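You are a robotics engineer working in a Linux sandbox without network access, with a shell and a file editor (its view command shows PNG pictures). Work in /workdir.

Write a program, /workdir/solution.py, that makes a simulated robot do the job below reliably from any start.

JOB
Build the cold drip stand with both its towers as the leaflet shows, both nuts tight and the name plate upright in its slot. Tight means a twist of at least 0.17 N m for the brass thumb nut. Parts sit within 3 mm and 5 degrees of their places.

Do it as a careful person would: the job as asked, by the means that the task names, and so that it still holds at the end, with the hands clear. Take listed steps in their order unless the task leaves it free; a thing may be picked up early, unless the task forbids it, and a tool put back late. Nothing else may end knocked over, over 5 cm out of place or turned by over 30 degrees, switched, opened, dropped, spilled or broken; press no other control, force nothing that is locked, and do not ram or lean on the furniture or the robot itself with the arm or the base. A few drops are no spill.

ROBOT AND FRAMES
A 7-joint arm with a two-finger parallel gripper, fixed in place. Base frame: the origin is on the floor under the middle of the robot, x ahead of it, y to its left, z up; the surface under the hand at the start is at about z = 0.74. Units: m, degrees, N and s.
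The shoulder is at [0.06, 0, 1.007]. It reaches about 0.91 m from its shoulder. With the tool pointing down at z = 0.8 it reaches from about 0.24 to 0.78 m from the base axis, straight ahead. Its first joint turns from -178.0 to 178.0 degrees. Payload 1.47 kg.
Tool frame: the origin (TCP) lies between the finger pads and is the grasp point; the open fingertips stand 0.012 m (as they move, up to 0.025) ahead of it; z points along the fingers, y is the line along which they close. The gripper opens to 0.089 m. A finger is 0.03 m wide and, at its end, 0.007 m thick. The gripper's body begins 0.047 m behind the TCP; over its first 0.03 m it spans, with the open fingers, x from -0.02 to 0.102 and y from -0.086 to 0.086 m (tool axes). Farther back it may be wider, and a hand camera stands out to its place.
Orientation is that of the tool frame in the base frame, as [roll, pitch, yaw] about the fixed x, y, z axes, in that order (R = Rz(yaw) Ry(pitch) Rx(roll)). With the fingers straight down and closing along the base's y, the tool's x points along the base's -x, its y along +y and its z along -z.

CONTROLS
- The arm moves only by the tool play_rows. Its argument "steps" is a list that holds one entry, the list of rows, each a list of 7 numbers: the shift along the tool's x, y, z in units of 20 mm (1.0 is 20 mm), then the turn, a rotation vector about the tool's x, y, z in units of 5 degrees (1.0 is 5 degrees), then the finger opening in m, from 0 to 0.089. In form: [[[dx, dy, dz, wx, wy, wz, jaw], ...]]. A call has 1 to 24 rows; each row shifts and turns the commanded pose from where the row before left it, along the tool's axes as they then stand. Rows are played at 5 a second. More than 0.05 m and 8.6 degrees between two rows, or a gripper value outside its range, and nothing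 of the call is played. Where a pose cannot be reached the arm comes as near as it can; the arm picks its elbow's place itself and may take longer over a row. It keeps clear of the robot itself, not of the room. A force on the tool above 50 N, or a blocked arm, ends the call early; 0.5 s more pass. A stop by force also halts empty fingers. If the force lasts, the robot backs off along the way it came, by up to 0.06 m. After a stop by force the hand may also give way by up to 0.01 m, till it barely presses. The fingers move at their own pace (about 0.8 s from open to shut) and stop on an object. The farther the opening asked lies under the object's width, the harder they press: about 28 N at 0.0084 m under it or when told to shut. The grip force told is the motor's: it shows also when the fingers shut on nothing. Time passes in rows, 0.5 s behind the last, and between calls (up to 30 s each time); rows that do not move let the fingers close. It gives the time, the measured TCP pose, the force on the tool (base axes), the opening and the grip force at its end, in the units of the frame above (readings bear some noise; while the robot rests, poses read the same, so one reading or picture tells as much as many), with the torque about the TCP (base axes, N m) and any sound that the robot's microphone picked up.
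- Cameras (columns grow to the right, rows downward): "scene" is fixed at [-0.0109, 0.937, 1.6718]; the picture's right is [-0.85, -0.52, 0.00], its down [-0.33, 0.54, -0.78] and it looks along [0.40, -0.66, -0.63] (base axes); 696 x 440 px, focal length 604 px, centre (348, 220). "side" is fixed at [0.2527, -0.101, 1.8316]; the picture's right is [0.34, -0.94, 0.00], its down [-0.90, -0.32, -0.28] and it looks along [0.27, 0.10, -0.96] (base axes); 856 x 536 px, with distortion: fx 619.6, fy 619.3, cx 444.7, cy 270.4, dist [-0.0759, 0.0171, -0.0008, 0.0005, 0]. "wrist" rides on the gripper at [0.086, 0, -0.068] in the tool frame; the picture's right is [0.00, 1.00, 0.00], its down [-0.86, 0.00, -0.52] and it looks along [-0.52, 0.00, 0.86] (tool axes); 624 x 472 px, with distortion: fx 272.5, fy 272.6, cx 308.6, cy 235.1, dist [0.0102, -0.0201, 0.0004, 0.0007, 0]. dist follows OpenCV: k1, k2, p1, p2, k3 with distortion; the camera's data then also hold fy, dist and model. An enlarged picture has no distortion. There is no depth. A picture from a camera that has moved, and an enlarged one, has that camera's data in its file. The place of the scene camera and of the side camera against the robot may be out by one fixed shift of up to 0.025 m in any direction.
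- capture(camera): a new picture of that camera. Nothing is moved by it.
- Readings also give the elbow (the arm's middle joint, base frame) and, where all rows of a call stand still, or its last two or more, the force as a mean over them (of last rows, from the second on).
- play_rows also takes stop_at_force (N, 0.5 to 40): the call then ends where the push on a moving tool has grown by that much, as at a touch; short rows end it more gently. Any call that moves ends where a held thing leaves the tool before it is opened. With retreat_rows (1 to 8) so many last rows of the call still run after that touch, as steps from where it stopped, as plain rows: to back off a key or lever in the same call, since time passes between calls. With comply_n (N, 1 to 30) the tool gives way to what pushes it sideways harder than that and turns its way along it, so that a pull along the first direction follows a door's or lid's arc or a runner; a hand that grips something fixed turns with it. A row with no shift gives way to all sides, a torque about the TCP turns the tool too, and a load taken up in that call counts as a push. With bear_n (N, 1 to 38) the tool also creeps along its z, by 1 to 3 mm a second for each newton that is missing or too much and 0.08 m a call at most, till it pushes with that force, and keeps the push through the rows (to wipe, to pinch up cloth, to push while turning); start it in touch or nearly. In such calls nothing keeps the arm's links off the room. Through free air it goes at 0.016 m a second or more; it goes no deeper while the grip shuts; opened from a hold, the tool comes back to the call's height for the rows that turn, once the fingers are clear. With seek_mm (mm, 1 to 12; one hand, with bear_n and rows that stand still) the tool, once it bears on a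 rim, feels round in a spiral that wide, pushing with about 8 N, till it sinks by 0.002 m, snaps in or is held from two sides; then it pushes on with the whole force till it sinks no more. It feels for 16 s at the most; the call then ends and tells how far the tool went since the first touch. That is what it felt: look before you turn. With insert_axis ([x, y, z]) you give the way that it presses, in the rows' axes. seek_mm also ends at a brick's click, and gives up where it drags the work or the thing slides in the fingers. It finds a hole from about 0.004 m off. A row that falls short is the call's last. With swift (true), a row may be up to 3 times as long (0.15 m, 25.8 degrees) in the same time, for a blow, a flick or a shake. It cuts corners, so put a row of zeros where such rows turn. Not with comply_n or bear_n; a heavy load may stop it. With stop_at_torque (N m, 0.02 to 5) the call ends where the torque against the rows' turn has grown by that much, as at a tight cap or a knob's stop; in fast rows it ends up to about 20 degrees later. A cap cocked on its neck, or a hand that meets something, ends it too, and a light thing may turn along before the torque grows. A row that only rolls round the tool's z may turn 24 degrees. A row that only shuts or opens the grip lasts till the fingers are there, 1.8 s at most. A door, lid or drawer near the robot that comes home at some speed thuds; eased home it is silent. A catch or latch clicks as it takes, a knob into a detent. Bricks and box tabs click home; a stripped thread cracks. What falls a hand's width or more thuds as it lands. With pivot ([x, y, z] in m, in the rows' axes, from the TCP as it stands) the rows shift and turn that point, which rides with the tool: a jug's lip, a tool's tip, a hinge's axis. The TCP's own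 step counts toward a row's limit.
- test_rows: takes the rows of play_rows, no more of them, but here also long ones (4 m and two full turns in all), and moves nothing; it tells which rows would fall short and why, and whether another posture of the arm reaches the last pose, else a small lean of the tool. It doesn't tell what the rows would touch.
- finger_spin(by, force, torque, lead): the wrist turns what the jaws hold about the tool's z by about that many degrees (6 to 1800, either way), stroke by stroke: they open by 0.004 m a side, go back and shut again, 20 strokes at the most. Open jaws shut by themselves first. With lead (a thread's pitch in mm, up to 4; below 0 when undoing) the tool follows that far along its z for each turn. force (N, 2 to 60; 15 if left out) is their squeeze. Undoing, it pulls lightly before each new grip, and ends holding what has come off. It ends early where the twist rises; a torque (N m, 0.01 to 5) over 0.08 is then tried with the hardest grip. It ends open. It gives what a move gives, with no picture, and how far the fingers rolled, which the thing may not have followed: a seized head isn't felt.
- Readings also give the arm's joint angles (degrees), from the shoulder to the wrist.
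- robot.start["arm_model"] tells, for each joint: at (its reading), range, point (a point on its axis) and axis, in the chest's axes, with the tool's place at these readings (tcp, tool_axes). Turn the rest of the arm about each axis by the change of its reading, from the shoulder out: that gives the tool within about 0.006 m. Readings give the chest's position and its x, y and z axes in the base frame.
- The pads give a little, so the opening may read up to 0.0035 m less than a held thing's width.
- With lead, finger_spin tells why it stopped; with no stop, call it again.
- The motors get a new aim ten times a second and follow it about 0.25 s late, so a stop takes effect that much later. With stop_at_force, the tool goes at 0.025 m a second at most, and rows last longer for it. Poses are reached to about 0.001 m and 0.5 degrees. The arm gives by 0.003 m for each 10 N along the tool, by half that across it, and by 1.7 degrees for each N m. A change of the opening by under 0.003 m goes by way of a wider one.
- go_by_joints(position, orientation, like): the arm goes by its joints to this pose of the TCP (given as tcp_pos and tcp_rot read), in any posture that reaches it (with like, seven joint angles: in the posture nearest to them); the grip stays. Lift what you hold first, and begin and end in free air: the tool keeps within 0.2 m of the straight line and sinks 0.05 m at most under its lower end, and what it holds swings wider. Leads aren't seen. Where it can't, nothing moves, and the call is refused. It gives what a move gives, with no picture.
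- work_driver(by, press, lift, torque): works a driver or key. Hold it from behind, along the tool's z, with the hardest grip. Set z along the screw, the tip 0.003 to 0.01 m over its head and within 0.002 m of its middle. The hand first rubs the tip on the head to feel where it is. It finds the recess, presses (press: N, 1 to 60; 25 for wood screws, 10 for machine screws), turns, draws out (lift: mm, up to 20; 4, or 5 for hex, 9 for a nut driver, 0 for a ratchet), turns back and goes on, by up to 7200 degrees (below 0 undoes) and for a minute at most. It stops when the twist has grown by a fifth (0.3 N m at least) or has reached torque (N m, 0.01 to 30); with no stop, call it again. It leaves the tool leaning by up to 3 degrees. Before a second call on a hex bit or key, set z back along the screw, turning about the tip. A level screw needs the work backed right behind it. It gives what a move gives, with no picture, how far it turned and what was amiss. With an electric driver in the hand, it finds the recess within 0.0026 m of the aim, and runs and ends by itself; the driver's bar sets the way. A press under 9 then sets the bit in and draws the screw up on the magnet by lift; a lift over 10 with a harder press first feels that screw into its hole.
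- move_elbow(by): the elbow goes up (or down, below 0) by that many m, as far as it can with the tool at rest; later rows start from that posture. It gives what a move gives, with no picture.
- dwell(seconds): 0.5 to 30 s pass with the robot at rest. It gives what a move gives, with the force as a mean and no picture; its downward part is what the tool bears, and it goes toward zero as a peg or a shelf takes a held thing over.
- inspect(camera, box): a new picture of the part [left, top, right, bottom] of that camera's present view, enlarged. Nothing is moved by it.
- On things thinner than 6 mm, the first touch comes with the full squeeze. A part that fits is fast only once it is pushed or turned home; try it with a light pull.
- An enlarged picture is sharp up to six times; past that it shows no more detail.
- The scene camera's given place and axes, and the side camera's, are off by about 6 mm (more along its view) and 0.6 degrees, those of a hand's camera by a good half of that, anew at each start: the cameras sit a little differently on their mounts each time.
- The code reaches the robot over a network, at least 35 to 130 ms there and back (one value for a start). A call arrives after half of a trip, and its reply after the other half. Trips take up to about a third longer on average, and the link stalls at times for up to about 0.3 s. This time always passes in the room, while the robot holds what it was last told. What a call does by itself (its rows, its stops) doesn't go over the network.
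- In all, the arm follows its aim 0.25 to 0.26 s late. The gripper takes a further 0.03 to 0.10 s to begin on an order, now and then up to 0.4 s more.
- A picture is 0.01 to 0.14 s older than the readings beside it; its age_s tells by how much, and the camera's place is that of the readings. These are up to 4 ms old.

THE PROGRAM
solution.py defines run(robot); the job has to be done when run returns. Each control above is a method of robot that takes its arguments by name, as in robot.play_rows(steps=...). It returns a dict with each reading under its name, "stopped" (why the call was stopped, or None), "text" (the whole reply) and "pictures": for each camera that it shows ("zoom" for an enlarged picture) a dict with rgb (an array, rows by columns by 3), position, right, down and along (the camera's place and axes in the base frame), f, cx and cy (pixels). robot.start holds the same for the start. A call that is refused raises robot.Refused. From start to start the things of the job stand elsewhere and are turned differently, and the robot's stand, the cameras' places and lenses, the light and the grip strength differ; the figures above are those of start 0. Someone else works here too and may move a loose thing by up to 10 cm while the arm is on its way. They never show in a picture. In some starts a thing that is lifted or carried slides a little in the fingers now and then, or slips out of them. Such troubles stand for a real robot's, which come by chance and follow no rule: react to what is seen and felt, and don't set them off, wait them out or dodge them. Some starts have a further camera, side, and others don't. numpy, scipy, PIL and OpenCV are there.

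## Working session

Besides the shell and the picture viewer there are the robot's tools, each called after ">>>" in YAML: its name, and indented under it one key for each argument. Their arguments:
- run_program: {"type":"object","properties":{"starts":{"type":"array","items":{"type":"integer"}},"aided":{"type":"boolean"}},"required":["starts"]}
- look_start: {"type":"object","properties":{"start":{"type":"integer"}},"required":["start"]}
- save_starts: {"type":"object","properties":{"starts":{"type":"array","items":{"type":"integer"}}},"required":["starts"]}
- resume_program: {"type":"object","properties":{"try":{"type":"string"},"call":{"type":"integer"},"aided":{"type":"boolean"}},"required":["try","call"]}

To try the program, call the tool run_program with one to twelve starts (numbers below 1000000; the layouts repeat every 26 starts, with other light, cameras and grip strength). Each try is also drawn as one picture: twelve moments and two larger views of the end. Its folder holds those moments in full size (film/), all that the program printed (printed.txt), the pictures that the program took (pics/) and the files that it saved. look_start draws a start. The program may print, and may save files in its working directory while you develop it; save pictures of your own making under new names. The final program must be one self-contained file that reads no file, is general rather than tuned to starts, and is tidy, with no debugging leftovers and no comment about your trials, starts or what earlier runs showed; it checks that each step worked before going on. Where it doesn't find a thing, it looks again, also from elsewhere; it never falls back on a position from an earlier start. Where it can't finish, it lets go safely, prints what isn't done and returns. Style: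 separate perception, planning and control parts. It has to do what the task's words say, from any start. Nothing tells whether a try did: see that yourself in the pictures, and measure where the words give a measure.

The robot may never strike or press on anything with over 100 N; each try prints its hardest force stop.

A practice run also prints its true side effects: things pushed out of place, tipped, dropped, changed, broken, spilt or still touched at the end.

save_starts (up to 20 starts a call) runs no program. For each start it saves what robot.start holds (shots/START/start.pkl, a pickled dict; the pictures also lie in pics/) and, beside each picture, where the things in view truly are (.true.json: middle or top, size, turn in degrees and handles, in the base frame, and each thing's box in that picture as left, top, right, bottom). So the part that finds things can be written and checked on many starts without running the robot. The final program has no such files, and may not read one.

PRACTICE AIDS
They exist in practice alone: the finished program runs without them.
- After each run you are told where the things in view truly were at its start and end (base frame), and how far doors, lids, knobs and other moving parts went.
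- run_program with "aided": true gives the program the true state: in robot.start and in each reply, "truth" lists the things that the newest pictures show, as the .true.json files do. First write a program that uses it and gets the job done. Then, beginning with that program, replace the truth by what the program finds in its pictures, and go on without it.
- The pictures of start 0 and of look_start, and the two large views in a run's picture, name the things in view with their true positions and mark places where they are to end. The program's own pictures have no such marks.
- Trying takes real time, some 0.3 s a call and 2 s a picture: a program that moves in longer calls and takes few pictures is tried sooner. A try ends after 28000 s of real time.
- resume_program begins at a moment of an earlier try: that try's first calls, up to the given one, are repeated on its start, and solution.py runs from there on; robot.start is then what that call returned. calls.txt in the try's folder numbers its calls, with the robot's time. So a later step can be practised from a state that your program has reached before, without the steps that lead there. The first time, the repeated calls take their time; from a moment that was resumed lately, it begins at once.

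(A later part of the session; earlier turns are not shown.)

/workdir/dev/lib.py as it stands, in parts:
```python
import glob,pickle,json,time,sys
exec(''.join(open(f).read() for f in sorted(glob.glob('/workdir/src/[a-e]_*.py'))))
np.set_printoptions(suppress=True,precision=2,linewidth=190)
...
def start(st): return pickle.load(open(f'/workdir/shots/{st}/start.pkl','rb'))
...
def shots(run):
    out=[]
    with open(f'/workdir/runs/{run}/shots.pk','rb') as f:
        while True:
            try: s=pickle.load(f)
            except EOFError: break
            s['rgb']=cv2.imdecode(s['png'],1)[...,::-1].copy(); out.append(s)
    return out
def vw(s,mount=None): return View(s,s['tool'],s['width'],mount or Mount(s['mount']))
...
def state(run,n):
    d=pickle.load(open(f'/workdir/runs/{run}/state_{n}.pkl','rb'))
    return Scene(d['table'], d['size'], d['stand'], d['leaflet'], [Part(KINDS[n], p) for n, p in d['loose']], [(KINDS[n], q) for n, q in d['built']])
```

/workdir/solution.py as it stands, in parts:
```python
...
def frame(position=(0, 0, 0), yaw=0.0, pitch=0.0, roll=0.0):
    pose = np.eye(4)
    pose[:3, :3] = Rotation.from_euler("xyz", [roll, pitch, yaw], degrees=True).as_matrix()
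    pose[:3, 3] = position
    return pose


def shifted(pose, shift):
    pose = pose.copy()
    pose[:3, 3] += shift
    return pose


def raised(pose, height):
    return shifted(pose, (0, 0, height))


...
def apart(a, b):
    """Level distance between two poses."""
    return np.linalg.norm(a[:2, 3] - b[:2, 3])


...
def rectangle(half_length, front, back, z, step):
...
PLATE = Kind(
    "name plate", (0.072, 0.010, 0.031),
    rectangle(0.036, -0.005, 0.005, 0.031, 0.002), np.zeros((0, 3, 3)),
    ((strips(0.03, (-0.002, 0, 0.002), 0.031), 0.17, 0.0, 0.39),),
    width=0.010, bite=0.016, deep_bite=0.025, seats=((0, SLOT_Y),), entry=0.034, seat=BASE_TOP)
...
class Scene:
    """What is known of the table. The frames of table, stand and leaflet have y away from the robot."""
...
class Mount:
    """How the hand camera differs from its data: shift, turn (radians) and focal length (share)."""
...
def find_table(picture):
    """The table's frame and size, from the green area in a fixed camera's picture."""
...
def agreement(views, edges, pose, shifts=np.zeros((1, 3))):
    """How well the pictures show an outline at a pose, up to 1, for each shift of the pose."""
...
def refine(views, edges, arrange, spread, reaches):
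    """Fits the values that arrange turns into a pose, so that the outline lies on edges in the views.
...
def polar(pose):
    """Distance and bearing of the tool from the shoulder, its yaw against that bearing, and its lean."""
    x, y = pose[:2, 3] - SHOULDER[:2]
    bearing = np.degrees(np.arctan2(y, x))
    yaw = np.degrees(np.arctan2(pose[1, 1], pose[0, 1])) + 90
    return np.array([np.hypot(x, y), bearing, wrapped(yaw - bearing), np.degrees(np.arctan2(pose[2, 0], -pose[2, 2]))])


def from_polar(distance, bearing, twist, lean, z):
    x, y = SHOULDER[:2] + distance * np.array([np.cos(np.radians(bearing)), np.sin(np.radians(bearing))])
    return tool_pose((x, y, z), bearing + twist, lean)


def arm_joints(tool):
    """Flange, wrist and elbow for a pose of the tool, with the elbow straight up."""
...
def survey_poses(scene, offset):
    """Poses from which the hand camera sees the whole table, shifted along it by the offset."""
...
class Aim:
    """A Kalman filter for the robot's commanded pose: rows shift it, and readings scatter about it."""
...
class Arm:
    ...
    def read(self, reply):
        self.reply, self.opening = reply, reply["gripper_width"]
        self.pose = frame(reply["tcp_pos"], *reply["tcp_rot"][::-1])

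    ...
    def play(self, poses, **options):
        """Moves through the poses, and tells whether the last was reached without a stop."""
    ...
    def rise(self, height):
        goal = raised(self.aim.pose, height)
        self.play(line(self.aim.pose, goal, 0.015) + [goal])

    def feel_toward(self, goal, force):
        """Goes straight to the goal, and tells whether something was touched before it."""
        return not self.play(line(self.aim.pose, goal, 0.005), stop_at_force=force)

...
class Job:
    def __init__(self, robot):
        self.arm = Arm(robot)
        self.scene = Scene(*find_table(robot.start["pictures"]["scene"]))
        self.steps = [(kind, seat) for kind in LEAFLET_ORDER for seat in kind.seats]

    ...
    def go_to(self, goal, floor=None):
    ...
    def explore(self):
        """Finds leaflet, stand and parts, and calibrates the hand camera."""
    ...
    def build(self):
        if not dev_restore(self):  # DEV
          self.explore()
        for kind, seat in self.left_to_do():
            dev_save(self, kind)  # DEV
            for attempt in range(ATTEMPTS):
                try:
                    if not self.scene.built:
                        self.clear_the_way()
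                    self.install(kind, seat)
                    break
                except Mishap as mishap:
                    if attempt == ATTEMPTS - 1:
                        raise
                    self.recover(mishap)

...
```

```bash
cd /workdir; cat > dev/x2.py <<'E'

def dev_move(arm, batch, options):
    r = arm.reply
    e=np.array(r['elbow'])
    print('  t%.0f n%d' % (r['t'], len(batch)), polar(arm.pose).round(2), 'err', ((arm.pose[:3, 3] - batch[-1][:3, 3]) * 1000).round(1), np.array(r['joint angles']).round(), 'elbow off', ((e-arm_joints(arm.pose)[2])*1000).round(), (r['stopped'] or '')[:70])
    if np.linalg.norm(arm.pose[:3, 3] - batch[-1][:3, 3])>.008: print(r['text'][-600:])
def run(robot):
    job=Job(robot); a=job.arm; sc=job.scene
    def tour():
        P=survey_poses(sc,0); b=polar(sc.table)[1]
        for p in P[:5]+[from_polar(.5,b,-90,0,1.1),from_polar(.3,b-20,-100,0,1.1),from_polar(.5,b,-90,0,1.1),from_polar(.66,b+25,-100,0,1.0)]+P[3:]:
            try: job.go_to(p)
            except Mishap as m: print(m)
    b=polar(sc.table)[1]
    job.go_to(from_polar(.45,b,0,0,1.1))
    r=robot.move_elbow(by=.3); a.read(r); dev_move(a,[a.aim.pose],{}); print(r['text'][-300:])
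    tour()
    r=robot.move_elbow(by=.3); a.read(r); dev_move(a,[a.aim.pose],{})
    p=from_polar(.45,b,0,0,1.1)
    r=robot.go_by_joints(position=p[:3,3].tolist(),orientation=[180,0,b],like=[b,0,0,100,0,80,0]); a.read(r); a.aim=Aim(a.pose); dev_move(a,[p],{})
    tour()
    print('descents')
    job.go_to(from_polar(.5,b,90,0,1.1))
    for _ in range(3): a.play([a.aim.pose])
    Aim.follow=lambda self,goal,m: setattr(self,'pose',goal)
    for k in range(2):
        for i in range(6): a.feel_toward(raised(a.aim.pose,-.006),5)
        a.rise(.036)
    for d in ((.001,0,0),(.001,0,0),(-.001,0,0),(0,.001,0),(0,.0005,0),(0,-.0005,0),(0,0,0),(0,0,0)): a.play([shifted(a.aim.pose,d)])
    print('\n'*1000)
E
cat > build.py <<'E'
"""build.py | build.py dev [state=FILE] [extra=FILE]"""
import sys,glob,re
text=''.join(open(f).read() for f in sorted(glob.glob('/workdir/src/[a-e]_*.py')))
opt=dict(a.split('=') for a in sys.argv[2:])
if len(sys.argv)>1 and sys.argv[1]=='dev':
    text+=open('/workdir/dev/hooks.py').read()
    if 'state' in opt:
        text+='DEV_STATE = %r\n'%open(opt['state'],'rb').read()
        text=text.replace('''self.scene = Scene(*find_table(robot.start["pictures"]["scene"]))''','self.scene = None')
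    if 'extra' in opt: text+=open(opt['extra']).read()
else:
    text=''.join(l for l in text.splitlines(True) if not l.rstrip().endswith('# DEV'))
    text=text.replace('          self.explore()','        self.explore()')
compile(text,'solution.py','exec')
open('/workdir/solution.py','w').write(text)
E
python3 build.py dev extra=dev/x2.py
cat > dev/p8.py <<'E'
exec(open('/workdir/dev/lib.py').read())
for run in ('013_start0','013_start1','013_start2'):
    S=shots(run); sc=state(run,0); sc1=state(run,1)
    m=Mount(S[11]['mount']); P=[p for p in sc.loose if p.kind is PLATE][0]
    close=[s for s in S if s['tag']=='approach' and apart(s['tool'],P.pose)<.01][0]
    V=[vw(s,m) for s in S[:11]+[close]]
    res=[]
    for H in np.arange(.028,.0351,.001):
        for L in (.034,.0345,.035,.0355,.036):
            for W in (.0045,.005):
                e=rectangle(L,-W,W,H,.002)
                p=refine(V,e,lambda v:P.pose@frame((v[0],v[1],0),v[2]),(.003,.003,3),(.002,.001,.0007))
                res.append((round((agreement(V[:-1],e,p)[0]+agreement(V[-1:],e,p)[0])/2,3),H,L,W))
    print(run,[tuple(np.round(np.array(r)*(1,1e3,1e3,1e3),3).tolist()) for r in sorted(res)[::-1][:5]])
E
timeout 560 python3 dev/p8.py
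```

```text
013_start0 [(0.98, 33.0, 36.0, 5.0), (0.976, 32.0, 36.0, 5.0), (0.956, 34.0, 36.0, 5.0), (0.952, 33.0, 35.5, 5.0), (0.946, 34.0, 35.0, 5.0)]
013_start1 [(0.976, 33.0, 36.0, 5.0), (0.973, 33.0, 35.5, 5.0), (0.958, 34.0, 35.5, 5.0), (0.955, 34.0, 36.0, 5.0), (0.954, 32.0, 35.5, 5.0)]
013_start2 [(0.973, 32.0, 36.0, 5.0), (0.971, 32.0, 35.5, 5.0), (0.969, 33.0, 35.5, 5.0), (0.963, 33.0, 36.0, 5.0), (0.956, 31.0, 36.0, 5.0)]
```

>>> run_program:
  starts: [2,13]

```text
start 2: the program ran to its end; ended at 153 s after 61 calls; force stops 0; side effects: none; picture: runs/014_start2/film.png
truly, at the start (base frame, m): amber carafe middle [0.159, 0.426, 0.777], turned 153.0 degrees; wooden column middle [0.353, 0.772, 0.788], turned 90.0 degrees; clear brew glass middle [0.276, 0.824, 0.774], turned -16.0 degrees; steel filter basket middle [0.108, 0.538, 0.762], turned 20.0 degrees; white spreader disc middle [0.019, 0.634, 0.748], turned -92.0 degrees; black drip valve middle [0.231, 0.569, 0.754], turned -1.0 degrees; blue water tank middle [0.101, 0.703, 0.769], turned 100.0 degrees; wooden tank lid middle [0.376, 0.59, 0.752], turned -123.0 degrees; amber carafe middle [0.61, 0.335, 0.777], turned 0.0 degrees; wooden column middle [0.456, 0.181, 0.788], turned -55.0 degrees; clear brew glass middle [0.376, 0.255, 0.774], turned -146.0 degrees; steel filter basket middle [0.74, 0.04, 0.762], turned -21.0 degrees; white spreader disc middle [0.508, 0.005, 0.748], turned -74.0 degrees; black drip valve middle [0.631, 0.105, 0.754], turned 20.0 degrees; blue water tank middle [0.48, 0.101, 0.769], turned -141.0 degrees; wooden tank lid middle [0.783, 0.288, 0.752], turned 34.0 degrees
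truly, at the end (base frame, m): amber carafe middle [0.159, 0.426, 0.777], turned 153.0 degrees; wooden column middle [0.353, 0.772, 0.788], turned 90.0 degrees; clear brew glass middle [0.276, 0.824, 0.774], turned -16.0 degrees; steel filter basket middle [0.108, 0.538, 0.762], turned 20.0 degrees; white spreader disc middle [0.019, 0.634, 0.748], turned -92.0 degrees; black drip valve middle [0.231, 0.569, 0.754], turned -1.0 degrees; blue water tank middle [0.101, 0.703, 0.769], turned 100.0 degrees; wooden tank lid middle [0.376, 0.59, 0.752], turned -123.0 degrees; amber carafe middle [0.61, 0.335, 0.777], turned 0.0 degrees; wooden column middle [0.456, 0.181, 0.788], turned -55.0 degrees; clear brew glass middle [0.376, 0.255, 0.774], turned -146.0 degrees; steel filter basket middle [0.74, 0.04, 0.762], turned -21.0 degrees; white spreader disc middle [0.508, 0.005, 0.748], turned -74.0 degrees; black drip valve middle [0.631, 0.105, 0.754], turned 20.0 degrees; blue water tank middle [0.48, 0.101, 0.769], turned -141.0 degrees; wooden tank lid middle [0.783, 0.288, 0.752], turned 34.0 degrees
 0.5  47.34 90.26 -0.1 ] err [0.4 0.4 0.2] [ 47.   5.   1.  92.  -0.  83. -90.] elbow off [0. 0. 2.] 
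  t142 n2 [ 0.5  47.34 90.26 -0.1 ] err [0.1 0.1 0.9] [ 47.   4.   1.  94.  -0.  82. -90.] elbow off [-0.  0. -1.] 
  t143 n2 [ 0.5  47.35 90.25 -0.1 ] err [-0.   0.1  0.8] [ 47.   4.   1.  95.  -0.  81. -90.] elbow off [ 0.  1. -2.] 
  t144 n2 [ 0.5  47.39 90.21 -0.1 ] err [0.5 1.2 0.3] [ 47.   4.   1.  96.  -0.  80. -90.] elbow off [-0. -0. -1.] 
  t146 n4 [ 0.5  47.41 90.19 -0.1 ] err [0.7 1.6 0.1] [ 46.   5.   1.  89.  -0.  86. -90.] elbow off [-2. -1. -1.] 
  t147 n1 [ 0.5  47.41 90.19 -0.1 ] err [-0.4  1.5 -0.2] [ 46.   5.   1.  89.  -0.  86. -90.] elbow off [-2. -1. -1.] 
  t148 n1 [ 0.5  47.28 90.31 -0.1 ] err [-0.3  1.1  0.1] [ 46.   5.   1.  89.  -0.  86. -90.] elbow off [-2. -1. -1.] 
  t148 n1 [ 0.5 47.3 90.3 -0.1] err [0.6 1.2 0.1] [ 46.   5.   1.  89.  -0.  86. -90.] elbow off [-2. -1. -1.] 
  t149 n1 [ 0.5 47.3 90.3 -0.1] err [0.6 0.2 0.1] [ 46.   5.   1.  89.  -0.  86. -90.] elbow off [-2. -1. -1.] 
  t150 n1 [ 0.5  47.42 90.18 -0.1 ] err [-0.4  0.1  1. ] [ 46.   5.   1.  89.  -0.  86. -90.] elbow off [-2. -1. -1.] 
  t151 n1 [ 0.5 47.4 90.2 -0.1] err [-0.4  0.4 -0.2] [ 46.   5.   1.  89.  -0.  86. -90.] elbow off [-2. -1. -1.] 
  t152 n1 [ 0.5  47.39 90.21 -0.1 ] err [-0.4  0.3 -0. ] [ 46.   5.   1.  89.  -0.  86. -90.] elbow off [-2. -1. -1.] 
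  t152 n1 [ 0.5 47.4 90.2 -0.1] err [-0.4  0.4 -0. ] [ 46.   5.   1.  89.  -0.  86. -90.] elbow off [-2. -1. -1.]

start 13: the program ran to its end; ended at 149 s after 61 calls; force stops 0; side effects: none; picture: runs/014_start13/film.png
truly, at the start (base frame, m): amber carafe middle [0.421, 0.624, 0.777], turned 27.0 degrees; wooden column middle [0.2, 0.385, 0.788], turned 93.0 degrees; clear brew glass middle [0.206, 0.619, 0.774], turned -123.0 degrees; steel filter basket middle [0.267, 0.446, 0.762], turned -78.0 degrees; white spreader disc middle [0.081, 0.696, 0.748], turned -178.0 degrees; black drip valve middle [0.145, 0.454, 0.754], turned 133.0 degrees; blue water tank middle [0.344, 0.797, 0.769], turned -14.0 degrees; wooden tank lid middle [0.494, 0.694, 0.752], turned -61.0 degrees; amber carafe middle [0.821, 0.141, 0.777], turned -90.0 degrees; wooden column middle [0.597, 0.368, 0.788], turned 133.0 degrees; clear brew glass middle [0.71, 0.091, 0.774], turned -87.0 degrees; steel filter basket middle [0.603, 0.133, 0.762], turned 53.0 degrees; white spreader disc middle [0.468, -0.015, 0.748], turned -130.0 degrees; black drip valve middle [0.643, 0.231, 0.754], turned 33.0 degrees; blue water tank middle [0.507, 0.072, 0.769], turned 79.0 degrees; wooden tank lid middle [0.609, -0.073, 0.752], turned 121.0 degrees
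truly, at the end (base frame, m): amber carafe middle [0.421, 0.624, 0.777], turned 27.0 degrees; wooden column middle [0.2, 0.385, 0.788], turned 93.0 degrees; clear brew glass middle [0.206, 0.619, 0.774], turned -123.0 degrees; steel filter basket middle [0.267, 0.446, 0.762], turned -78.0 degrees; white spreader disc middle [0.081, 0.696, 0.748], turned -178.0 degrees; black drip valve middle [0.145, 0.454, 0.754], turned 133.0 degrees; blue water tank middle [0.344, 0.797, 0.769], turned -14.0 degrees; wooden tank lid middle [0.494, 0.694, 0.752], turned -61.0 degrees; amber carafe middle [0.821, 0.141, 0.777], turned -90.0 degrees; wooden column middle [0.597, 0.368, 0.788], turned 133.0 degrees; clear brew glass middle [0.71, 0.091, 0.774], turned -87.0 degrees; steel filter basket middle [0.603, 0.133, 0.762], turned 53.0 degrees; white spreader disc middle [0.468, -0.015, 0.748], turned -130.0 degrees; black drip valve middle [0.643, 0.231, 0.754], turned 33.0 degrees; blue water tank middle [0.507, 0.072, 0.769], turned 79.0 degrees; wooden tank lid middle [0.609, -0.073, 0.752], turned 121.0 degrees
err [ 0.2 -0.  -0. ] [ 33.   5.   8.  93.  -1.  83. -90.] elbow off [ 3. -3. -1.] 
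  t140 n2 [ 0.5  41.21 89.89  0.  ] err [ 0.2  0.4 -0. ] [ 33.   4.   8.  94.  -1.  82. -90.] elbow off [ 3. -3. -0.] 
  t141 n2 [ 0.5  41.18 89.92  0.  ] err [ 0.4  0.2 -0.2] [ 33.   4.   8.  95.  -1.  81. -90.] elbow off [ 4. -3. -0.] 
  t142 n2 [ 0.5  41.17 89.93  0.  ] err [0.4 0.1 0.5] [ 33.   4.   8.  96.  -1.  80. -90.] elbow off [ 4. -3. -0.] 
  t143 n4 [ 0.5  41.18 89.92  0.  ] err [0.2 0.1 0.2] [ 33.   5.   8.  89.  -1.  86. -89.] elbow off [ 2. -3. -0.] 
  t144 n1 [ 0.5  41.14 89.96  0.  ] err [ 0.1  0.4 -0.1] [ 33.   5.   8.  89.  -1.  86. -89.] elbow off [-0. -3. -0.] 
  t145 n1 [ 0.5  41.04 90.06  0.  ] err [0.2 0.2 0.1] [ 33.   5.   8.  89.  -1.  86. -90.] elbow off [ 1. -4. -1.] 
  t145 n1 [ 0.5  41.12 89.98  0.  ] err [0.1 0.2 0.1] [ 33.   5.   8.  89.  -1.  86. -89.] elbow off [ 5. -4.  0.] 
  t146 n1 [ 0.5  41.23 89.87  0.  ] err [ 0.1  0.4 -0. ] [ 33.   5.   9.  89.  -1.  86. -89.] elbow off [ 4. -4. -3.] 
  t147 n1 [ 0.5  41.22 89.88  0.  ] err [ 0.1 -0.2 -0. ] [ 33.   5.   9.  89.  -1.  86. -89.] elbow off [ 4. -4. -3.] 
  t148 n1 [ 0.5  41.22 89.88  0.  ] err [ 0.1  0.3 -0. ] [ 33.   5.   9.  89.  -1.  86. -89.] elbow off [ 4. -4. -3.] 
  t148 n1 [ 0.5  41.21 89.89  0.  ] err [ 0.2  0.3 -0. ] [ 33.   5.   9.  89.  -1.  86. -89.] elbow off [ 4. -4. -3.] 
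  t149 n1 [ 0.5  41.22 89.88  0.  ] err [ 0.1  0.3 -0. ] [ 33.   5.   9.  89.  -1.  86. -89.] elbow off [ 4. -4. -3.]
```

```bash
cd /workdir; grep -v '^$' runs/014_start2/printed.txt | cut -c1-190 | grep -vE '^(chest|joint angles|elbow:|gripper|grip_|ft_|moment|mean)' | head -64;  echo; grep -v '^$' runs/014_start13/printed.txt | cut -c1-150 | grep -E '^  t' | head -34
```

```text
  t6 n24 [ 0.44 43.62 19.58 -0.1 ] err [-0.5  1.2 -1. ] [ 54.  -8. -10. 107.  -1.  81. -18.] elbow off [ 5. -3. -2.] 
  t7 n4 [ 0.45 47.4   0.    0.2 ] err [0.8 1.3 0.4] [ 54.  -5.  -7. 101.  -0.  84.   0.] elbow off [ 3. -2. -1.] 
  t8 n1 [ 0.45 47.37  0.03  0.2 ] err [0.3 0.1 0.1] [ 54.  -5.  -7. 101.  -0.  84.   0.] elbow off [ 4. -2. -1.] 
nt: [0.01, 0.0, 0.0]
out of reach, approached as far as the arm can: row 1
  t13 n21 [ 0.55 92.14 -0.39 14.7 ] err [-0.   0.6 -1.1] [ 74.   3.  19. 100.  -2.  63.   1.] elbow off [4. 2. 0.] 
  t16 n15 [ 0.39 66.8  -0.12 15.  ] err [-1.1 -1.2 -1.3] [ 66. -30.   0. 131.   0.  64.  -0.] elbow off [1. 0. 0.] 
  t20 n14 [ 0.37 29.19  0.34 14.9 ] err [-0.2 -1.  -0.8] [ 48. -34. -14. 133. -10.  66.   8.] elbow off [ 29. -44.  -2.] 
  t23 n13 [ 0.52  0.97  0.25 14.8 ] err [ 0.6 -1.8 -0.6] [ 34.  -5. -32. 107.  -3.  62.   2.] elbow off [  0. -10.   2.] 
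  t26 n13 [ 0.7  14.4  -0.13 19.2 ] err [ 0.2  1.2 -1.7] [ 30.  35. -27.  60.  17.  69.  -8.] elbow off [-7. 34. -4.] 
  t31 n22 [  0.5   47.34 -90.24   0.2 ] err [-0.2 -0.4 -0.6] [ 75.   5. -29.  90.   2.  86.  88.] elbow off [-8. 10.  0.] 
  t34 n12 [   0.3    27.64 -100.34   -0.1 ] err [-1.3  0.9 -0.3] [ 64. -39. -24. 125. -15.  91. 118.] elbow off [ 65. -87. -12.] 
  t38 n12 [  0.5   47.32 -90.22  -0.1 ] err [0.6 0.1 0. ] [ 74.   6. -29.  89.   3.  86.  88.] elbow off [-8.  6. -2.] 
  t42 n19 [   0.66   72.42 -100.32    0.2 ] err [-0.5  0.7 -1.1] [ 81.  45. -19.  49.  13.  88.  95.] elbow off [-19.   7.  -3.] 
  t48 n24 [  0.58  30.57 -41.15   8.7 ] err [0.6 1.4 0.9] [ 56.  16. -29.  81.   2.  77.  39.] elbow off [-14.  25.  -3.] 
  t51 n15 [ 0.52  1.1  -0.   14.9 ] err [ 1.5 -0.6  0.5] [ 40.  -5. -37. 107.  -4.  62.   3.] elbow off [ -1. -14.   1.] 
  t54 n13 [ 0.7  14.37 -0.14 19.2 ] err [0.5 1.  0.6] [ 34.  36. -34.  59.  22.  70.  -9.] elbow off [-6. 43. -6.] 
  t58 n14 [ 0.63 35.04  0.08 14.9 ] err [ 0.2 -1.2 -0.4] [ 59.  20. -30.  80.  12.  68.  -7.] elbow off [-18.  28.  -5.] 
  t61 n12 [ 0.64 58.88 -0.04 15.1 ] err [-0.5  0.1  1.2] [ 75.  21. -21.  77.   8.  68.  -5.] elbow off [-19.  13.  -1.] 
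  t64 n14 [ 0.71 78.53  0.13 22.8 ] err [2.  1.  0.8] [ 85.  31. -10.  66.   6.  61.  -3.] elbow off [-12.   3.   0.] 
  t65 n1 [ 0.71 78.52  0.14 22.8 ] err [1.4 0.5 0.4] [ 85.  31. -10.  66.   6.  61.  -3.] elbow off [-12.   3.   0.] 
  t67 n1 [ 0.45 47.39  0.11  0.4 ] err [-0.   0.3 -0.2] [ 54.  -6.  -6. 101.  -1.  84.   0.] elbow off [ 2. -3.  0.] 
  t72 n19 [ 0.55 92.22 -0.07 14.6 ] err [-0.7 -1.1  1.7] [74.  3. 19. 99. -1. 64.  1.] elbow off [4. 1. 2.] 
  t75 n15 [ 0.39 66.73 -0.   15.1 ] err [ 0.6  1.5 -1.7] [ 60. -30.   6. 130.   4.  64.  -3.] elbow off [-13.   8.   1.] 
  t78 n12 [ 0.37 29.26 -0.09 14.8 ] err [-0.5 -0.6 -0.5] [ 39. -33.  -7. 133.  -5.  66.   4.] elbow off [ 12. -21.   0.] 
  t82 n15 [ 0.52  1.05 -0.05 15.1 ] err [-0.  -1.1  1.3] [ 25.  -5. -23. 108.  -2.  62.   2.] elbow off [ -0. -10.  -0.] 
  t85 n13 [ 0.7  14.37 -0.47 19.2 ] err [-0.4  0.7  0. ] [ 24.  33. -16.  60.  10.  68.  -4.] elbow off [-4. 19. -2.] 
  t90 n22 [  0.5   47.34 -90.04   0.1 ] err [0.2 0.  0. ] [ 63.   5. -16.  89.   1.  86.  89.] elbow off [-6.  3. -1.] 
  t93 n12 [  0.3   27.43 -99.83   0.1 ] err [ 1.   0.9 -0.9] [ 55. -36. -18. 125. -11.  90. 112.] elbow off [ 41. -66.  -7.] 
  t96 n12 [  0.5   47.45 -90.35   0.  ] err [-1.1  0.  -0.6] [ 62.   5. -16.  90.   1.  86.  89.] elbow off [-3.  2.  4.] 
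  t101 n19 [  0.66  72.15 -99.85   0.  ] err [ 2.5 -0.3 -0.7] [76. 44. -9. 48.  6. 88. 98.] elbow off [-8.  3. -1.] 
  t106 n24 [  0.58  30.47 -41.49   8.5 ] err [0.1 0.2 2.2] [ 48.  16. -19.  81.  -1.  78.  42.] elbow off [-9. 15. -2.] 
  t110 n15 [ 0.52  1.17 -0.12 14.9 ] err [0.8 0.  0.2] [ 31.  -5. -28. 107.  -3.  62.   2.] elbow off [ -1. -10.   2.] 
  t113 n13 [ 0.7  14.21 -0.18 19.4 ] err [-0.6 -1.3  0.2] [ 29.  34. -25.  61.  16.  68.  -7.] elbow off [-1. 32. -6.] 
  t117 n14 [ 0.62 35.23 -0.25 15.1 ] err [-1.4  0.1 -1.2] [ 49.  18. -17.  81.   6.  67.  -3.] elbow off [-9. 17. -0.] 
  t120 n12 [ 0.64 58.81 -0.26 15.  ] err [1.  0.9 0.1] [65. 20. -8. 76.  3. 68. -2.] elbow off [-8.  3. -1.] 
  t123 n14 [ 0.71 78.64 -0.08 22.8 ] err [ 0.1 -1.5  0.3] [78. 30.  2. 67. -1. 60.  1.] elbow off [ 1.  3. -1.] 
descents
  t128 n21 [ 0.5  47.31 90.29 -0.1 ] err [ 0.2 -0.4  0.4] [ 47.   5.   0.  89.  -0.  86. -90.] elbow off [-2.  1.  1.] 
  t129 n1 [ 0.5  47.33 90.27 -0.1 ] err [ 0.1 -0.   0.2] [ 47.   5.   0.  89.  -0.  86. -90.] elbow off [ 1.  1. -0.] 
  t130 n1 [ 0.5  47.33 90.27 -0.1 ] err [ 0.1 -0.1  0.2] [ 47.   5.   0.  89.  -0.  86. -90.] elbow off [ 1.  1. -0.] 
  t130 n1 [ 0.5  47.33 90.26 -0.1 ] err [-0.  -0.1  0.1] [ 47.   5.   0.  89.  -0.  86. -90.] elbow off [ 1.  1. -1.] 
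  t132 n2 [ 0.5  47.34 90.26 -0.1 ] err [-0.2 -0.3  0.1] [ 47.   5.   0.  90.  -0.  85. -90.] elbow off [2. 0. 2.] 
  t133 n2 [ 0.5  47.45 90.15 -0.1 ] err [-1.   0.3  0.8] [ 47.   4.   0.  92.  -0.  84. -90.] elbow off [ 2.  1. -0.] 
  t134 n2 [ 0.5  47.34 90.26 -0.1 ] err [-0.   0.   0.6] [ 47.   4.   0.  92.  -0.  83. -90.] elbow off [ 1. -0.  2.] 
  t135 n2 [ 0.5  47.37 90.23 -0.1 ] err [-0.1  0.2  0.5] [ 47.   4.   0.  94.  -0.  82. -90.] elbow off [1. 0. 1.] 
  t136 n2 [ 0.5  47.33 90.27 -0.1 ] err [-0.1 -0.3  0.5] [ 47.   4.   0.  95.  -0.  81. -90.] elbow off [-1.  2.  0.] 
  t137 n2 [ 0.5  47.37 90.23 -0.1 ] err [ 0.2  0.6 -0.2] [ 47.   4.   0.  96.  -0.  80. -90.] elbow off [ 2.  2. -1.] 
  t138 n4 [ 0.5  47.34 90.26 -0.1 ] err [0.1 0.1 0.9] [ 47.   5.   1.  89.  -0.  86. -90.] elbow off [-1. -2. -1.] 
  t139 n2 [ 0.5  47.32 90.28 -0.1 ] err [0.4 0.1 0.7] [ 47.   5.   1.  90.  -0.  85. -90.] elbow off [-0.  2. -3.] 
  t140 n2 [ 0.5  47.33 90.27 -0.1 ] err [ 0.2  0.1 -0.4] [ 47.   5.   1.  92.  -0.  84. -90.] elbow off [ 1. -2.  3.] 
  t141 n2 [ 0.5  47.34 90.26 -0.1 ] err [0.4 0.4 0.2] [ 47.   5.   1.  92.  -0.  83. -90.] elbow off [0. 0. 2.] 
  t142 n2 [ 0.5  47.34 90.26 -0.1 ] err [0.1 0.1 0.9] [ 47.   4.   1.  94.  -0.  82. -90.] elbow off [-0.  0. -1.] 
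  t143 n2 [ 0.5  47.35 90.25 -0.1 ] err [-0.   0.1  0.8] [ 47.   4.   1.  95.  -0.  81. -90.] elbow off [ 0.  1. -2.] 
  t144 n2 [ 0.5  47.39 90.21 -0.1 ] err [0.5 1.2 0.3] [ 47.   4.   1.  96.  -0.  80. -90.] elbow off [-0. -0. -1.] 
  t146 n4 [ 0.5  47.41 90.19 -0.1 ] err [0.7 1.6 0.1] [ 46.   5.   1.  89.  -0.  86. -90.] elbow off [-2. -1. -1.] 
  t147 n1 [ 0.5  47.41 90.19 -0.1 ] err [-0.4  1.5 -0.2] [ 46.   5.   1.  89.  -0.  86. -90.] elbow off [-2. -1. -1.] 
  t148 n1 [ 0.5  47.28 90.31 -0.1 ] err [-0.3  1.1  0.1] [ 46.   5.   1.  89.  -0.  86. -90.] elbow off [-2. -1. -1.] 
  t148 n1 [ 0.5 47.3 90.3 -0.1] err [0.6 1.2 0.1] [ 46.   5.   1.  89.  -0.  86. -90.] elbow off [-2. -1. -1.] 
  t149 n1 [ 0.5 47.3 90.3 -0.1] err [0.6 0.2 0.1] [ 46.   5.   1.  89.  -0.  86. -90.] elbow off [-2. -1. -1.] 
  t150 n1 [ 0.5  47.42 90.18 -0.1 ] err [-0.4  0.1  1. ] [ 46.   5.   1.  89.  -0.  86. -90.] elbow off [-2. -1. -1.] 
  t151 n1 [ 0.5 47.4 90.2 -0.1] err [-0.4  0.4 -0.2] [ 46.   5.   1.  89.  -0.  86. -90.] elbow off [-2. -1. -1.] 
  t152 n1 [ 0.5  47.39 90.21 -0.1 ] err [-0.4  0.3 -0. ] [ 46.   5.   1.  89.  -0.  86. -90.] elbow off [-2. -1. -1.] 
  t152 n1 [ 0.5 47.4 90.2 -0.1] err [-0.4  0.4 -0. ] [ 46.   5.   1.  89.  -0.  86. -90.] elbow off [-2. -1. -1.] 

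  t6 n24 [ 0.44 37.54 20.26  0.  ] err [ 0.7  0.6 -0.1] [ 72.  -9. -32. 107.  -5.  81. -16.] elbow off [ 17. -18.   0.] 
  t7 n4 [ 0.45 41.17 -0.07  0.2 ] err [0.5 0.3 0.2] [ 72.  -6. -29. 101.  -3.  84.   3.] elbow off [ 12. -13.  -1.] 
  t8 n1 [ 0.45 41.17 -0.07  0.2 ] err [0.1 0.  0.1] [ 72.  -6. -29. 101.  -3.  84.   2.] elbow off [  8. -10.  -1.] 
  t13 n20 [ 0.5  88.26 -0.18 14.8 ] err [-1.  -0.7  1. ] [ 95.  -7.  -6. 110.  -1.  62.   1.] elbow off [ 4. -0. -1.] 
  t16 n13 [ 0.36 59.32  0.16 14.9 ] err [-0.5 -0.   0.2] [ 81. -37. -16. 134. -12.  68.  10.] elbow off [ 61. -28.  -5.] 
  t19 n14 [ 0.38 21.18  0.38 14.9 ] err [-0.7 -1.   0.1] [ 61. -37. -29. 130. -22.  69.  18.] elbow off [ 53. -97. -20.] 
  t22 n13 [ 0.55 -3.81  0.09 14.8 ] err [ 1.5 -0.   0.2] [ 54.   5. -61. 100.   5.  63.  -4.] elbow off [-3. 18. -4.] 
  t26 n13 [ 0.71  9.99 -0.27 22.  ] err [ 0.1  0.5 -0.3] [ 37.  38. -45.  64.  30.  66. -14.] elbow off [ -5.  60. -16.] 
  t30 n21 [  0.5   41.21 -90.21   0.  ] err [-0.   0.3 -0.1] [104.  12. -71.  89.  12.  87.  82.] elbow off [-29.  36.  -3.] 
  t33 n12 [   0.3    21.22 -100.02   -0.2 ] err [-0.2  0.1  0.3] [ 83. -49. -36. 124. -27.  98. 132.] elbow off [ 119. -153.  -46.] 
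  t36 n12 [  0.5   41.17 -90.07  -0.1 ] err [-0.  -0.1  0.2] [106.  14. -74.  89.  14.  88.  80.] elbow off [-32.  45.  -9.] 
  t41 n19 [   0.66   66.15 -100.15    0.1 ] err [0.4 0.2 0. ] [ 87.  51. -49.  47.  36.  93.  87.] elbow off [-46.  25. -18.] 
  t46 n24 [  0.59  23.76 -39.12   9.  ] err [ 0.1  0.2 -0.8] [ 70.  29. -62.  77.  22.  80.  26.] elbow off [-26.  77. -18.] 
  t50 n14 [ 0.55 -3.78 -0.19 14.6 ] err [-0.1  0.4 -1.6] [ 63.   7. -71. 100.   8.  64.  -5.] elbow off [ 4. 31.  0.] 
  t53 n13 [ 0.71  9.99  0.23 22.  ] err [ 0.7  0.5 -0.5] [ 38.  39. -49.  63.  34.  68. -15.] elbow off [ -1.  68. -18.] 
  t56 n14 [ 0.63 29.76 -0.18 15.1 ] err [-0.1  0.2 -0.6] [ 68.  26. -51.  79.  23.  70. -13.] elbow off [-27.  60. -11.] 
  t59 n12 [ 0.62 53.69  0.11 15.2 ] err [-0.4  0.6  0.2] [ 88.  19. -43.  84.  16.  67.  -9.] elbow off [-35.  28.  -5.] 
  t63 n14 [ 0.7  74.75  0.04 17.3 ] err [0.6 0.3 0.3] [ 91.  37. -30.  55.  21.  74.  -9.] elbow off [-35.  12.  -6.] 
  t64 n1 [ 0.7  74.74  0.15 17.4 ] err [0.5 0.  0.1] [ 86.  36. -21.  56.  14.  73.  -6.] elbow off [-22.   8.  -4.] 
  t66 n1 [ 0.45 41.09 -0.19  0.3 ] err [ 0.1 -0.8  0. ] [ 46.  -6.  -5. 101.  -0.  84.   0.] elbow off [ 0. -2.  1.] 
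  t70 n20 [ 0.5  88.2   0.23 14.4 ] err [-0.5 -1.2 -1.1] [ 66.  -7.  20. 110.   4.  62.  -3.] elbow off [-11.   1.  -1.] 
  t74 n15 [ 0.36 59.18  0.17 15.  ] err [ 0.8  0.5 -0.1] [ 49. -36.   7. 134.   6.  66.  -5.] elbow off [-22.  14.   0.] 
  t77 n14 [ 0.38 21.28  0.27 14.8 ] err [1.2 0.5 0. ] [ 30. -31.  -6. 131.  -4.  65.   4.] elbow off [  7. -19.  -0.] 
  t80 n13 [ 0.55 -3.89 -0.08 14.9 ] err [-1.1 -0.6  0.1] [ 17.   2. -21. 100.   1.  63.  -1.] elbow off [-0.  6. -1.] 
  t84 n13 [ 0.71 10.    0.01 22.4 ] err [0.  0.6 0.6] [ 18.  31. -13.  66.   8.  62.  -4.] elbow off [-2. 15. -2.] 
  t88 n21 [  0.5   41.28 -90.18  -0.1 ] err [-1.   0.3 -0.7] [ 55.   5. -15.  90.   1.  86.  89.] elbow off [-2.  2.  1.] 
  t92 n12 [   0.3    21.36 -100.26    0.3 ] err [-0.5  0.8 -0.4] [ 46. -36. -16. 126. -10.  89. 112.] elbow off [ 32. -59.  -6.] 
  t94 n12 [  0.5   41.34 -90.44  -0.1 ] err [-1.5  0.5 -0.4] [ 54.   5. -14.  90.   1.  86.  90.] elbow off [-3.  5.  1.] 
  t99 n19 [  0.66  66.15 -99.95   0.2 ] err [ 0.3 -0.2 -0.7] [70. 44. -7. 49.  5. 88. 98.] elbow off [-8.  4.  1.] 
  t104 n24 [  0.59  23.89 -39.42   8.8 ] err [-0.3  1.4 -0.7] [ 36.  19. -13.  77.  -2.  78.  40.] elbow off [-3. 12.  0.] 
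  t108 n14 [ 0.55 -3.8   0.15 15.  ] err [-0.2  0.2 -0.5] [ 17.   2. -22. 100.   1.  63.  -1.] elbow off [1. 3. 3.] 
  t111 n13 [ 0.71 10.   -0.08 22.3 ] err [ 0.8  0.7 -0.1] [ 22.  32. -18.  65.  11.  62.  -5.] elbow off [-3. 27. -2.] 
  t115 n14 [ 0.63 29.77 -0.12 14.9 ] err [ 0.2  0.5 -0.2] [ 38.  19. -10.  79.   4.  68.  -2.] elbow off [-6. 11. -1.] 
  t118 n12 [ 0.62 53.69 -0.12 15.1 ] err [-0.2  0.8  0.1] [52. 15.  2. 84. -1. 66.  1.] elbow off [ 5. -1. -1.] 
```

```bash
cd /workdir; grep -v '^$' runs/013_start0/printed.txt | sed -n '/== step 9/,/short 6.9/p' | cut -c1-130; grep -v '^$' runs/013_start0/printed.txt | sed -n '/== step 0/,/== step 1/p' | cut -c1-130
```

```text
== step 9 brew glass t 674.3 cpu 83
   travel      t679 n18 [473.  339.6 847.7] err [ 0.7 -1.5 -0.3] F [-1.0, -0.4, -0.5] w 71.5/0 J3 14 J7 104  
   shot 51
    locate brew glass [471.8 342.7] shift 1.7 score 0.71 colour 1.5
   pick        t680 n2 [471.9 341.6 835.4] err [ 0.1 -1.1 -0.2] F [-0.2, 0.5, 0.9] w 71.5/0 J3 14 J7 105  
   feel_toward t682 n7 [472.1 341.7 802.8] err [ 0.3 -1.  -0.8] F [0.6, 0.9, -0.2] w 71.5/0 J3 13 J7 106  
   set_jaw     t683 n1 [472.1 341.6 802.9] err [ 0.2 -0.9 -0.5] F [0.4, -1.2, 0.9] w 54.9/28 J3 13 J7 106  
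   rise        t685 n4 [472.2 342.8 847.3] err [ 0.3  0.5 -0.4] F [-0.2, -0.4, -1.0] w 54.9/28 J3 14 J7 105  
   travel      t690 n23 [517.3 -23.2 957.1] err [0.2 0.9 0.2] F [-0.2, 0.9, -0.1] w 54.9/28 J3 -5 J7 87  
   shot 52
    hold still 0.64 [0.2 0.  0. ] slid 0.67 [ 0.5 -0.5  0. ]
   insert      t694 n2 [517.3 -22.9 942.7] err [ 0.2  1.  -0.2] F [0.5, 0.4, -0.7] w 54.9/28 J3 -5 J7 87  
   feel_toward t695 n7 [518.  -23.7 933.6] err [ 0.9  0.2 22.7] F [-0.1, 1.3, -0.4] w 54.9/28 J3 -5 J7 87 stopped in row 4: the fo
    short 18.7 True [ 0.3 -0.9]
   rise        t696 n3 [516.9 -22.9 957.3] err [-1.1  0.8  0.4] F [-0.1, 0.1, -0.8] w 54.9/28 J3 -5 J7 87  
   shot 53
    hold still 0.62 [0. 0. 0.] slid 0.65 [ 0.5 -0.5  0. ]
   insert      t701 n2 [516.7 -24.4 942.5] err [-0.4 -0.5 -0.4] F [0.7, 0.1, -0.1] w 54.9/28 J3 -5 J7 87  
   feel_toward t703 n7 [516.3 -23.5 914.9] err [-0.8  0.4  4. ] F [0.2, 1.0, 0.2] w 54.9/27 J3 -5 J7 87 stopped in row 7: the forc
    short 0.0 True [0.5 0.8]
   set_jaw     t704 n1 [517.  -24.4 915.1] err [ 0.7 -0.9  0.2] F [0.7, -0.2, 0.0] w 68.4/0 J3 -5 J7 87  
   rise        t706 n4 [516.9 -25.8 959.3] err [ 0.2 -1.8 -0.7] F [-0.8, -0.6, -1.1] w 68.4/0 J3 -5 J7 87  
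   shot 54
    seat brew glass [ 0.5 -0.9  0.5] tilt 0.5 score 0.78
== step 10 filter basket t 705.6 cpu 91
   travel      t710 n17 [645.8 209.  824.6] err [-0.8  0.5  0.6] F [-0.6, 1.1, 0.3] w 72.5/0 J3 4 J7 91  
   shot 55
    locate filter basket [646.3 209.3] shift 0.8 score 0.92 colour 0.5
   pick        t712 n2 [645.  210.  811.7] err [-1.3  0.7  0.1] F [-0.2, -0.2, 0.5] w 72.5/0 J3 4 J7 92  
   feel_toward t713 n3 [646.2 209.3 797.4] err [-0.1  0.  -0.7] F [-0.4, 0.4, -0.1] w 72.5/0 J3 3 J7 92  
   set_jaw     t714 n1 [646.1 209.2 797.7] err [-0.2 -0.1 -0.3] F [-1.5, -1.1, 0.5] w 55.9/28 J3 3 J7 92  
   rise        t715 n3 [646.6 210.7 823.2] err [ 0.4  1.4 -0.6] F [0.6, -0.8, -1.8] w 55.9/28 J3 3 J7 92  
   travel      t718 n13 [ 516.9   64.1 1000.2] err [-0.1  1.   0.5] F [-0.4, 0.0, -1.3] w 55.9/28 J3 -3 J7 98  
   shot 56
    hold still 0.71 [-0.2  0.   0. ] slid 0.80 [ 1. -2.  0.]
   insert      t720 n2 [517.5  62.3 985.3] err [ 0.5 -0.6 -0.4] F [0.0, -0.1, -1.5] w 55.9/28 J3 -3 J7 98  
   feel_toward t723 n10 [518.7  62.6 941.7] err [ 1.7 -0.3  4. ] F [-0.8, 1.0, 0.5] w 55.9/28 J3 -3 J7 97 stopped in row 10: the f
    short 0.0 True [-0.4 -1.7]
   set_jaw     t724 n1 [518.9  62.2 941.8] err [ 0.2 -0.4  0.1] F [-0.3, -0.2, -0.2] w 68.3/0 J3 -3 J7 97  
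   rise        t725 n3 [518.   61.9 966.9] err [-0.8 -0.5 -1.1] F [-0.6, 0.0, -0.1] w 68.3/0 J3 -3 J7 97  
   shot 57
    seat filter basket [1.3 1.5 1.5] tilt 0.2 score 0.94
== step 11 filter basket t 725.4 cpu 93
   travel      t731 n24 [ 369.7 -406.   822.3] err [ 0.5 -1.2 -1.7] F [-0.8, -0.5, 0.3] w 72.5/0 J3 -29 J7 90  
   travel      t732 n1 [ 369.1 -404.9  822.4] err [-0.1 -0.1 -1.6] F [-0.3, -0.2, -0.3] w 72.5/0 J3 -29 J7 90  
   shot 58
    locate filter basket [ 370.  -403.3] shift 1.7 score 0.79 colour 0.5
   pick        t733 n2 [ 370.6 -402.7  811.1] err [ 0.6  0.6 -0.5] F [-0.1, -0.1, 0.2] w 72.5/0 J3 -28 J7 89  
   feel_toward t734 n3 [ 369.7 -403.5  797.1] err [-0.3 -0.2 -1. ] F [0.0, 0.7, -0.3] w 72.5/0 J3 -28 J7 88  
   set_jaw     t736 n1 [ 369.8 -403.3  797.1] err [-0.2  0.1 -0.8] F [0.1, -0.7, -0.8] w 55.0/28 J3 -28 J7 88  
   rise        t737 n3 [ 369.8 -403.4  823.5] err [-0.1 -0.1 -0.2] F [0.3, -0.1, -1.7] w 55.0/28 J3 -29 J7 90  
   travel      t742 n24 [515.6 -22.8 999.1] err [-1.6  0.3  0. ] F [0.3, -0.2, -1.0] w 55.0/28 J3 -8 J7 88  
   shot 59
    hold still 0.73 [0. 0. 0.] slid 0.82 [ 1.  -1.5  0. ]
   insert      t744 n2 [516.  -23.6 984.5] err [-1.2 -0.5 -0.6] F [-0.6, -0.7, -2.0] w 55.0/28 J3 -8 J7 87  
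   feel_toward t747 n10 [517.2 -23.1 941.1] err [0. 0. 4.] F [-0.1, -0.7, 0.3] w 55.0/28 J3 -8 J7 87 stopped in row 10: the force 
    short 0.0 True [-0.1 -0.2]
   set_jaw     t748 n1 [517.2 -23.1 941.1] err [0. 0. 0.] F [-0.3, 0.4, -1.0] w 67.7/0 J3 -8 J7 87  
   rise        t749 n3 [516.7 -22.3 968.8] err [-0.5  0.8  0.8] F [-0.3, -0.9, -0.9] w 67.7/0 J3 -7 J7 87  
   shot 60
    seat filter basket [0.8 0.3 1.5] tilt 0.2 score 0.95
== step 12 spreader disc t 749.2 cpu 94
   travel      t756 n24 [669.9 357.8 828.1] err [ 0.2  0.7 -0.4] F [-0.8, 0.4, -0.4] w 28.7/0 J3 4 J7 91  
   travel      t757 n2 [669.5 355.9 796. ] err [-0.2 -1.2 -1. ] F [-0.6, 0.7, 0.0] w 28.7/0 J3 4 J7 91  
   shot 61
    locate spreader disc [670.  356.5] shift 0.6 score 0.85 colour 0.4
   pick        t759 n1 [670.3 356.8 787.8] err [ 0.3  0.3 -0.1] F [0.2, -0.2, 0.5] w 28.7/0 J3 4 J7 91  
   feel_toward t760 n3 [671.5 356.1 776.5] err [ 1.5 -0.4  0.6] F [0.3, 1.2, 0.4] w 28.7/0 J3 4 J7 91  
   set_jaw     t761 n1 [670.8 356.8 776.6] err [0.5 0.4 0.5] F [-0.1, 0.8, 0.5] w 12.7/28 J3 4 J7 91  
   rise        t762 n3 [670.3 356.6 798.1] err [-0.1  0.1  0.9] F [0.2, -1.0, 0.1] w 12.7/28 J3 4 J7 91  
   travel      t767 n19 [516.4  60.6 987.4] err [-0.6 -2.3  0.8] F [-0.3, 0.5, -0.1] w 12.7/28 J3 -7 J7 98  
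   shot 62
    hold still 0.63 [1. 0. 0.] slid 0.70 [-2.   1.   2.5]
   insert      t768 n2 [516.1  63.2 973. ] err [-0.9 -0.7  0.4] F [0.8, -0.1, 0.8] w 12.7/28 J3 -6 J7 98  
   feel_toward t770 n4 [516.9  63.4 964. ] err [-0.1 -0.5  8.9] F [0.7, 0.0, -0.2] w 12.7/27 J3 -6 J7 98 stopped in row 4: the for
    short 8.9 True [-0.4  0.2]
   rise        t771 n3 [515.5  63.7 986.5] err [-1.4  0.3 -0.1] F [0.4, -0.5, -0.9] w 12.7/28 J3 -6 J7 98  
   shot 63
    hold still 0.56 [0. 0. 0.] slid 0.68 [-4.5  3.5 -5. ]
   insert      t772 n2 [516.2  64.2 973.3] err [-0.8  0.3  0.7] F [0.2, -0.2, 0.1] w 12.7/28 J3 -6 J7 98  
   feel_toward t774 n4 [517.4  64.1 962. ] err [0.4 0.2 6.9] F [0.7, -0.3, 0.1] w 12.7/27 J3 -6 J7 98 stopped in row 4: the force 
    short 6.9 True [ 0.4 -0.4]
== step 0 name plate t 56.4 cpu 43
   travel      t90 n16 [423.1 275.8 810.6] err [-1.4  1.  -0.4] F [-0.1, -0.3, 0.4] w 26.2/0 J3 17 J7 -147  
   shot 11
    locate name plate [425.9 275.1] shift 1.5 score 0.94 colour 1.0
   pick        t91 n1 [425.5 275.5 802.1] err [-0.4  0.4  0.2] F [0.4, 0.7, 0.3] w 26.2/0 J3 17 J7 -145  
   feel_toward t93 n5 [426.2 275.5 779.3] err [ 0.3  0.4 -0.6] F [0.0, 0.3, 0.0] w 26.2/0 J3 16 J7 -143  
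   set_jaw     t94 n1 [426.2 275.5 779.2] err [ 0.3  0.4 -0.6] F [0.4, -0.7, -0.3] w 10.0/27 J3 16 J7 -143  
   rise        t95 n4 [426.5 274.2 810.5] err [ 0.5 -1.  -0.3] F [-0.4, 0.1, -0.2] w 10.0/28 J3 18 J7 -145  
   travel      t100 n21 [462.   19.1 834.2] err [-0.1 -0.6 -1. ] F [-0.4, -0.6, -0.6] w 10.0/28 J3 3 J7 -87  
   shot 12
    hold still 0.72 [-0.4  0.   0. ] slid 0.95 [-2.5  1.5 -2.5]
   insert      t102 n2 [462.2  20.4 821.6] err [ 0.1 -0.2 -0. ] F [0.3, -1.5, -0.8] w 10.0/28 J3 3 J7 -90  
   feel_toward t104 n5 [462.4  21.  809.3] err [0.3 0.4 9.7] F [0.6, 0.0, 0.7] w 10.0/28 J3 3 J7 -90 stopped in row 5: the force o
    short 5.7 True [-0.3  0.4]
   rise        t105 n3 [462.7  21.8 835.5] err [ 0.3  0.8 -0.1] F [-0.8, -1.0, -0.7] w 10.0/28 J3 3 J7 -89  
   shot 13
    hold still 0.94 [0. 0. 0.] slid 0.94 [0. 0. 0.]
   insert      t106 n2 [462.3  19.6 821.5] err [ 0.2 -1.  -0.1] F [-0.6, 0.9, -1.0] w 10.0/28 J3 3 J7 -90  
   feel_toward t108 n5 [462.3  21.5 809.2] err [0.2 0.9 9.6] F [0.1, 0.4, 1.1] w 10.0/28 J3 3 J7 -90 stopped in row 5: the force o
    short 5.6 True [-0.8  0.3]
   rise        t109 n3 [463.4  19.8 835.8] err [ 1.1 -1.7  0.2] F [0.2, -0.2, 0.3] w 10.0/28 J3 3 J7 -90  
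   shot 14
    hold still 0.97 [0. 0. 0.] slid 0.97 [0. 0. 0.]
   insert      t111 n2 [461.4  18.2 821. ] err [-0.7 -0.4 -0.6] F [-0.3, 0.6, -1.5] w 10.0/28 J3 2 J7 -90  
   feel_toward t113 n5 [461.6  18.4 804. ] err [-0.5 -0.2  4.4] F [-0.4, 0.1, 1.2] w 10.0/28 J3 2 J7 -90 stopped in row 5: the for
    short 0.4 True [ 2.3 -0.4]
   set_jaw     t114 n1 [461.7  18.3 804. ] err [ 0.1 -0.1  0. ] F [0.3, 1.0, 0.6] w 21.7/0 J3 2 J7 -91  
   rise        t115 n4 [462.1  17.5 835. ] err [ 0.4 -0.8 -0. ] F [0.1, -0.7, 0.5] w 21.7/0 J3 2 J7 -91  
   shot 15
    seat name plate [-1.  -0.5  2.6] tilt 0.3 score 0.99
== step 1 carafe t 115.0 cpu 48
```

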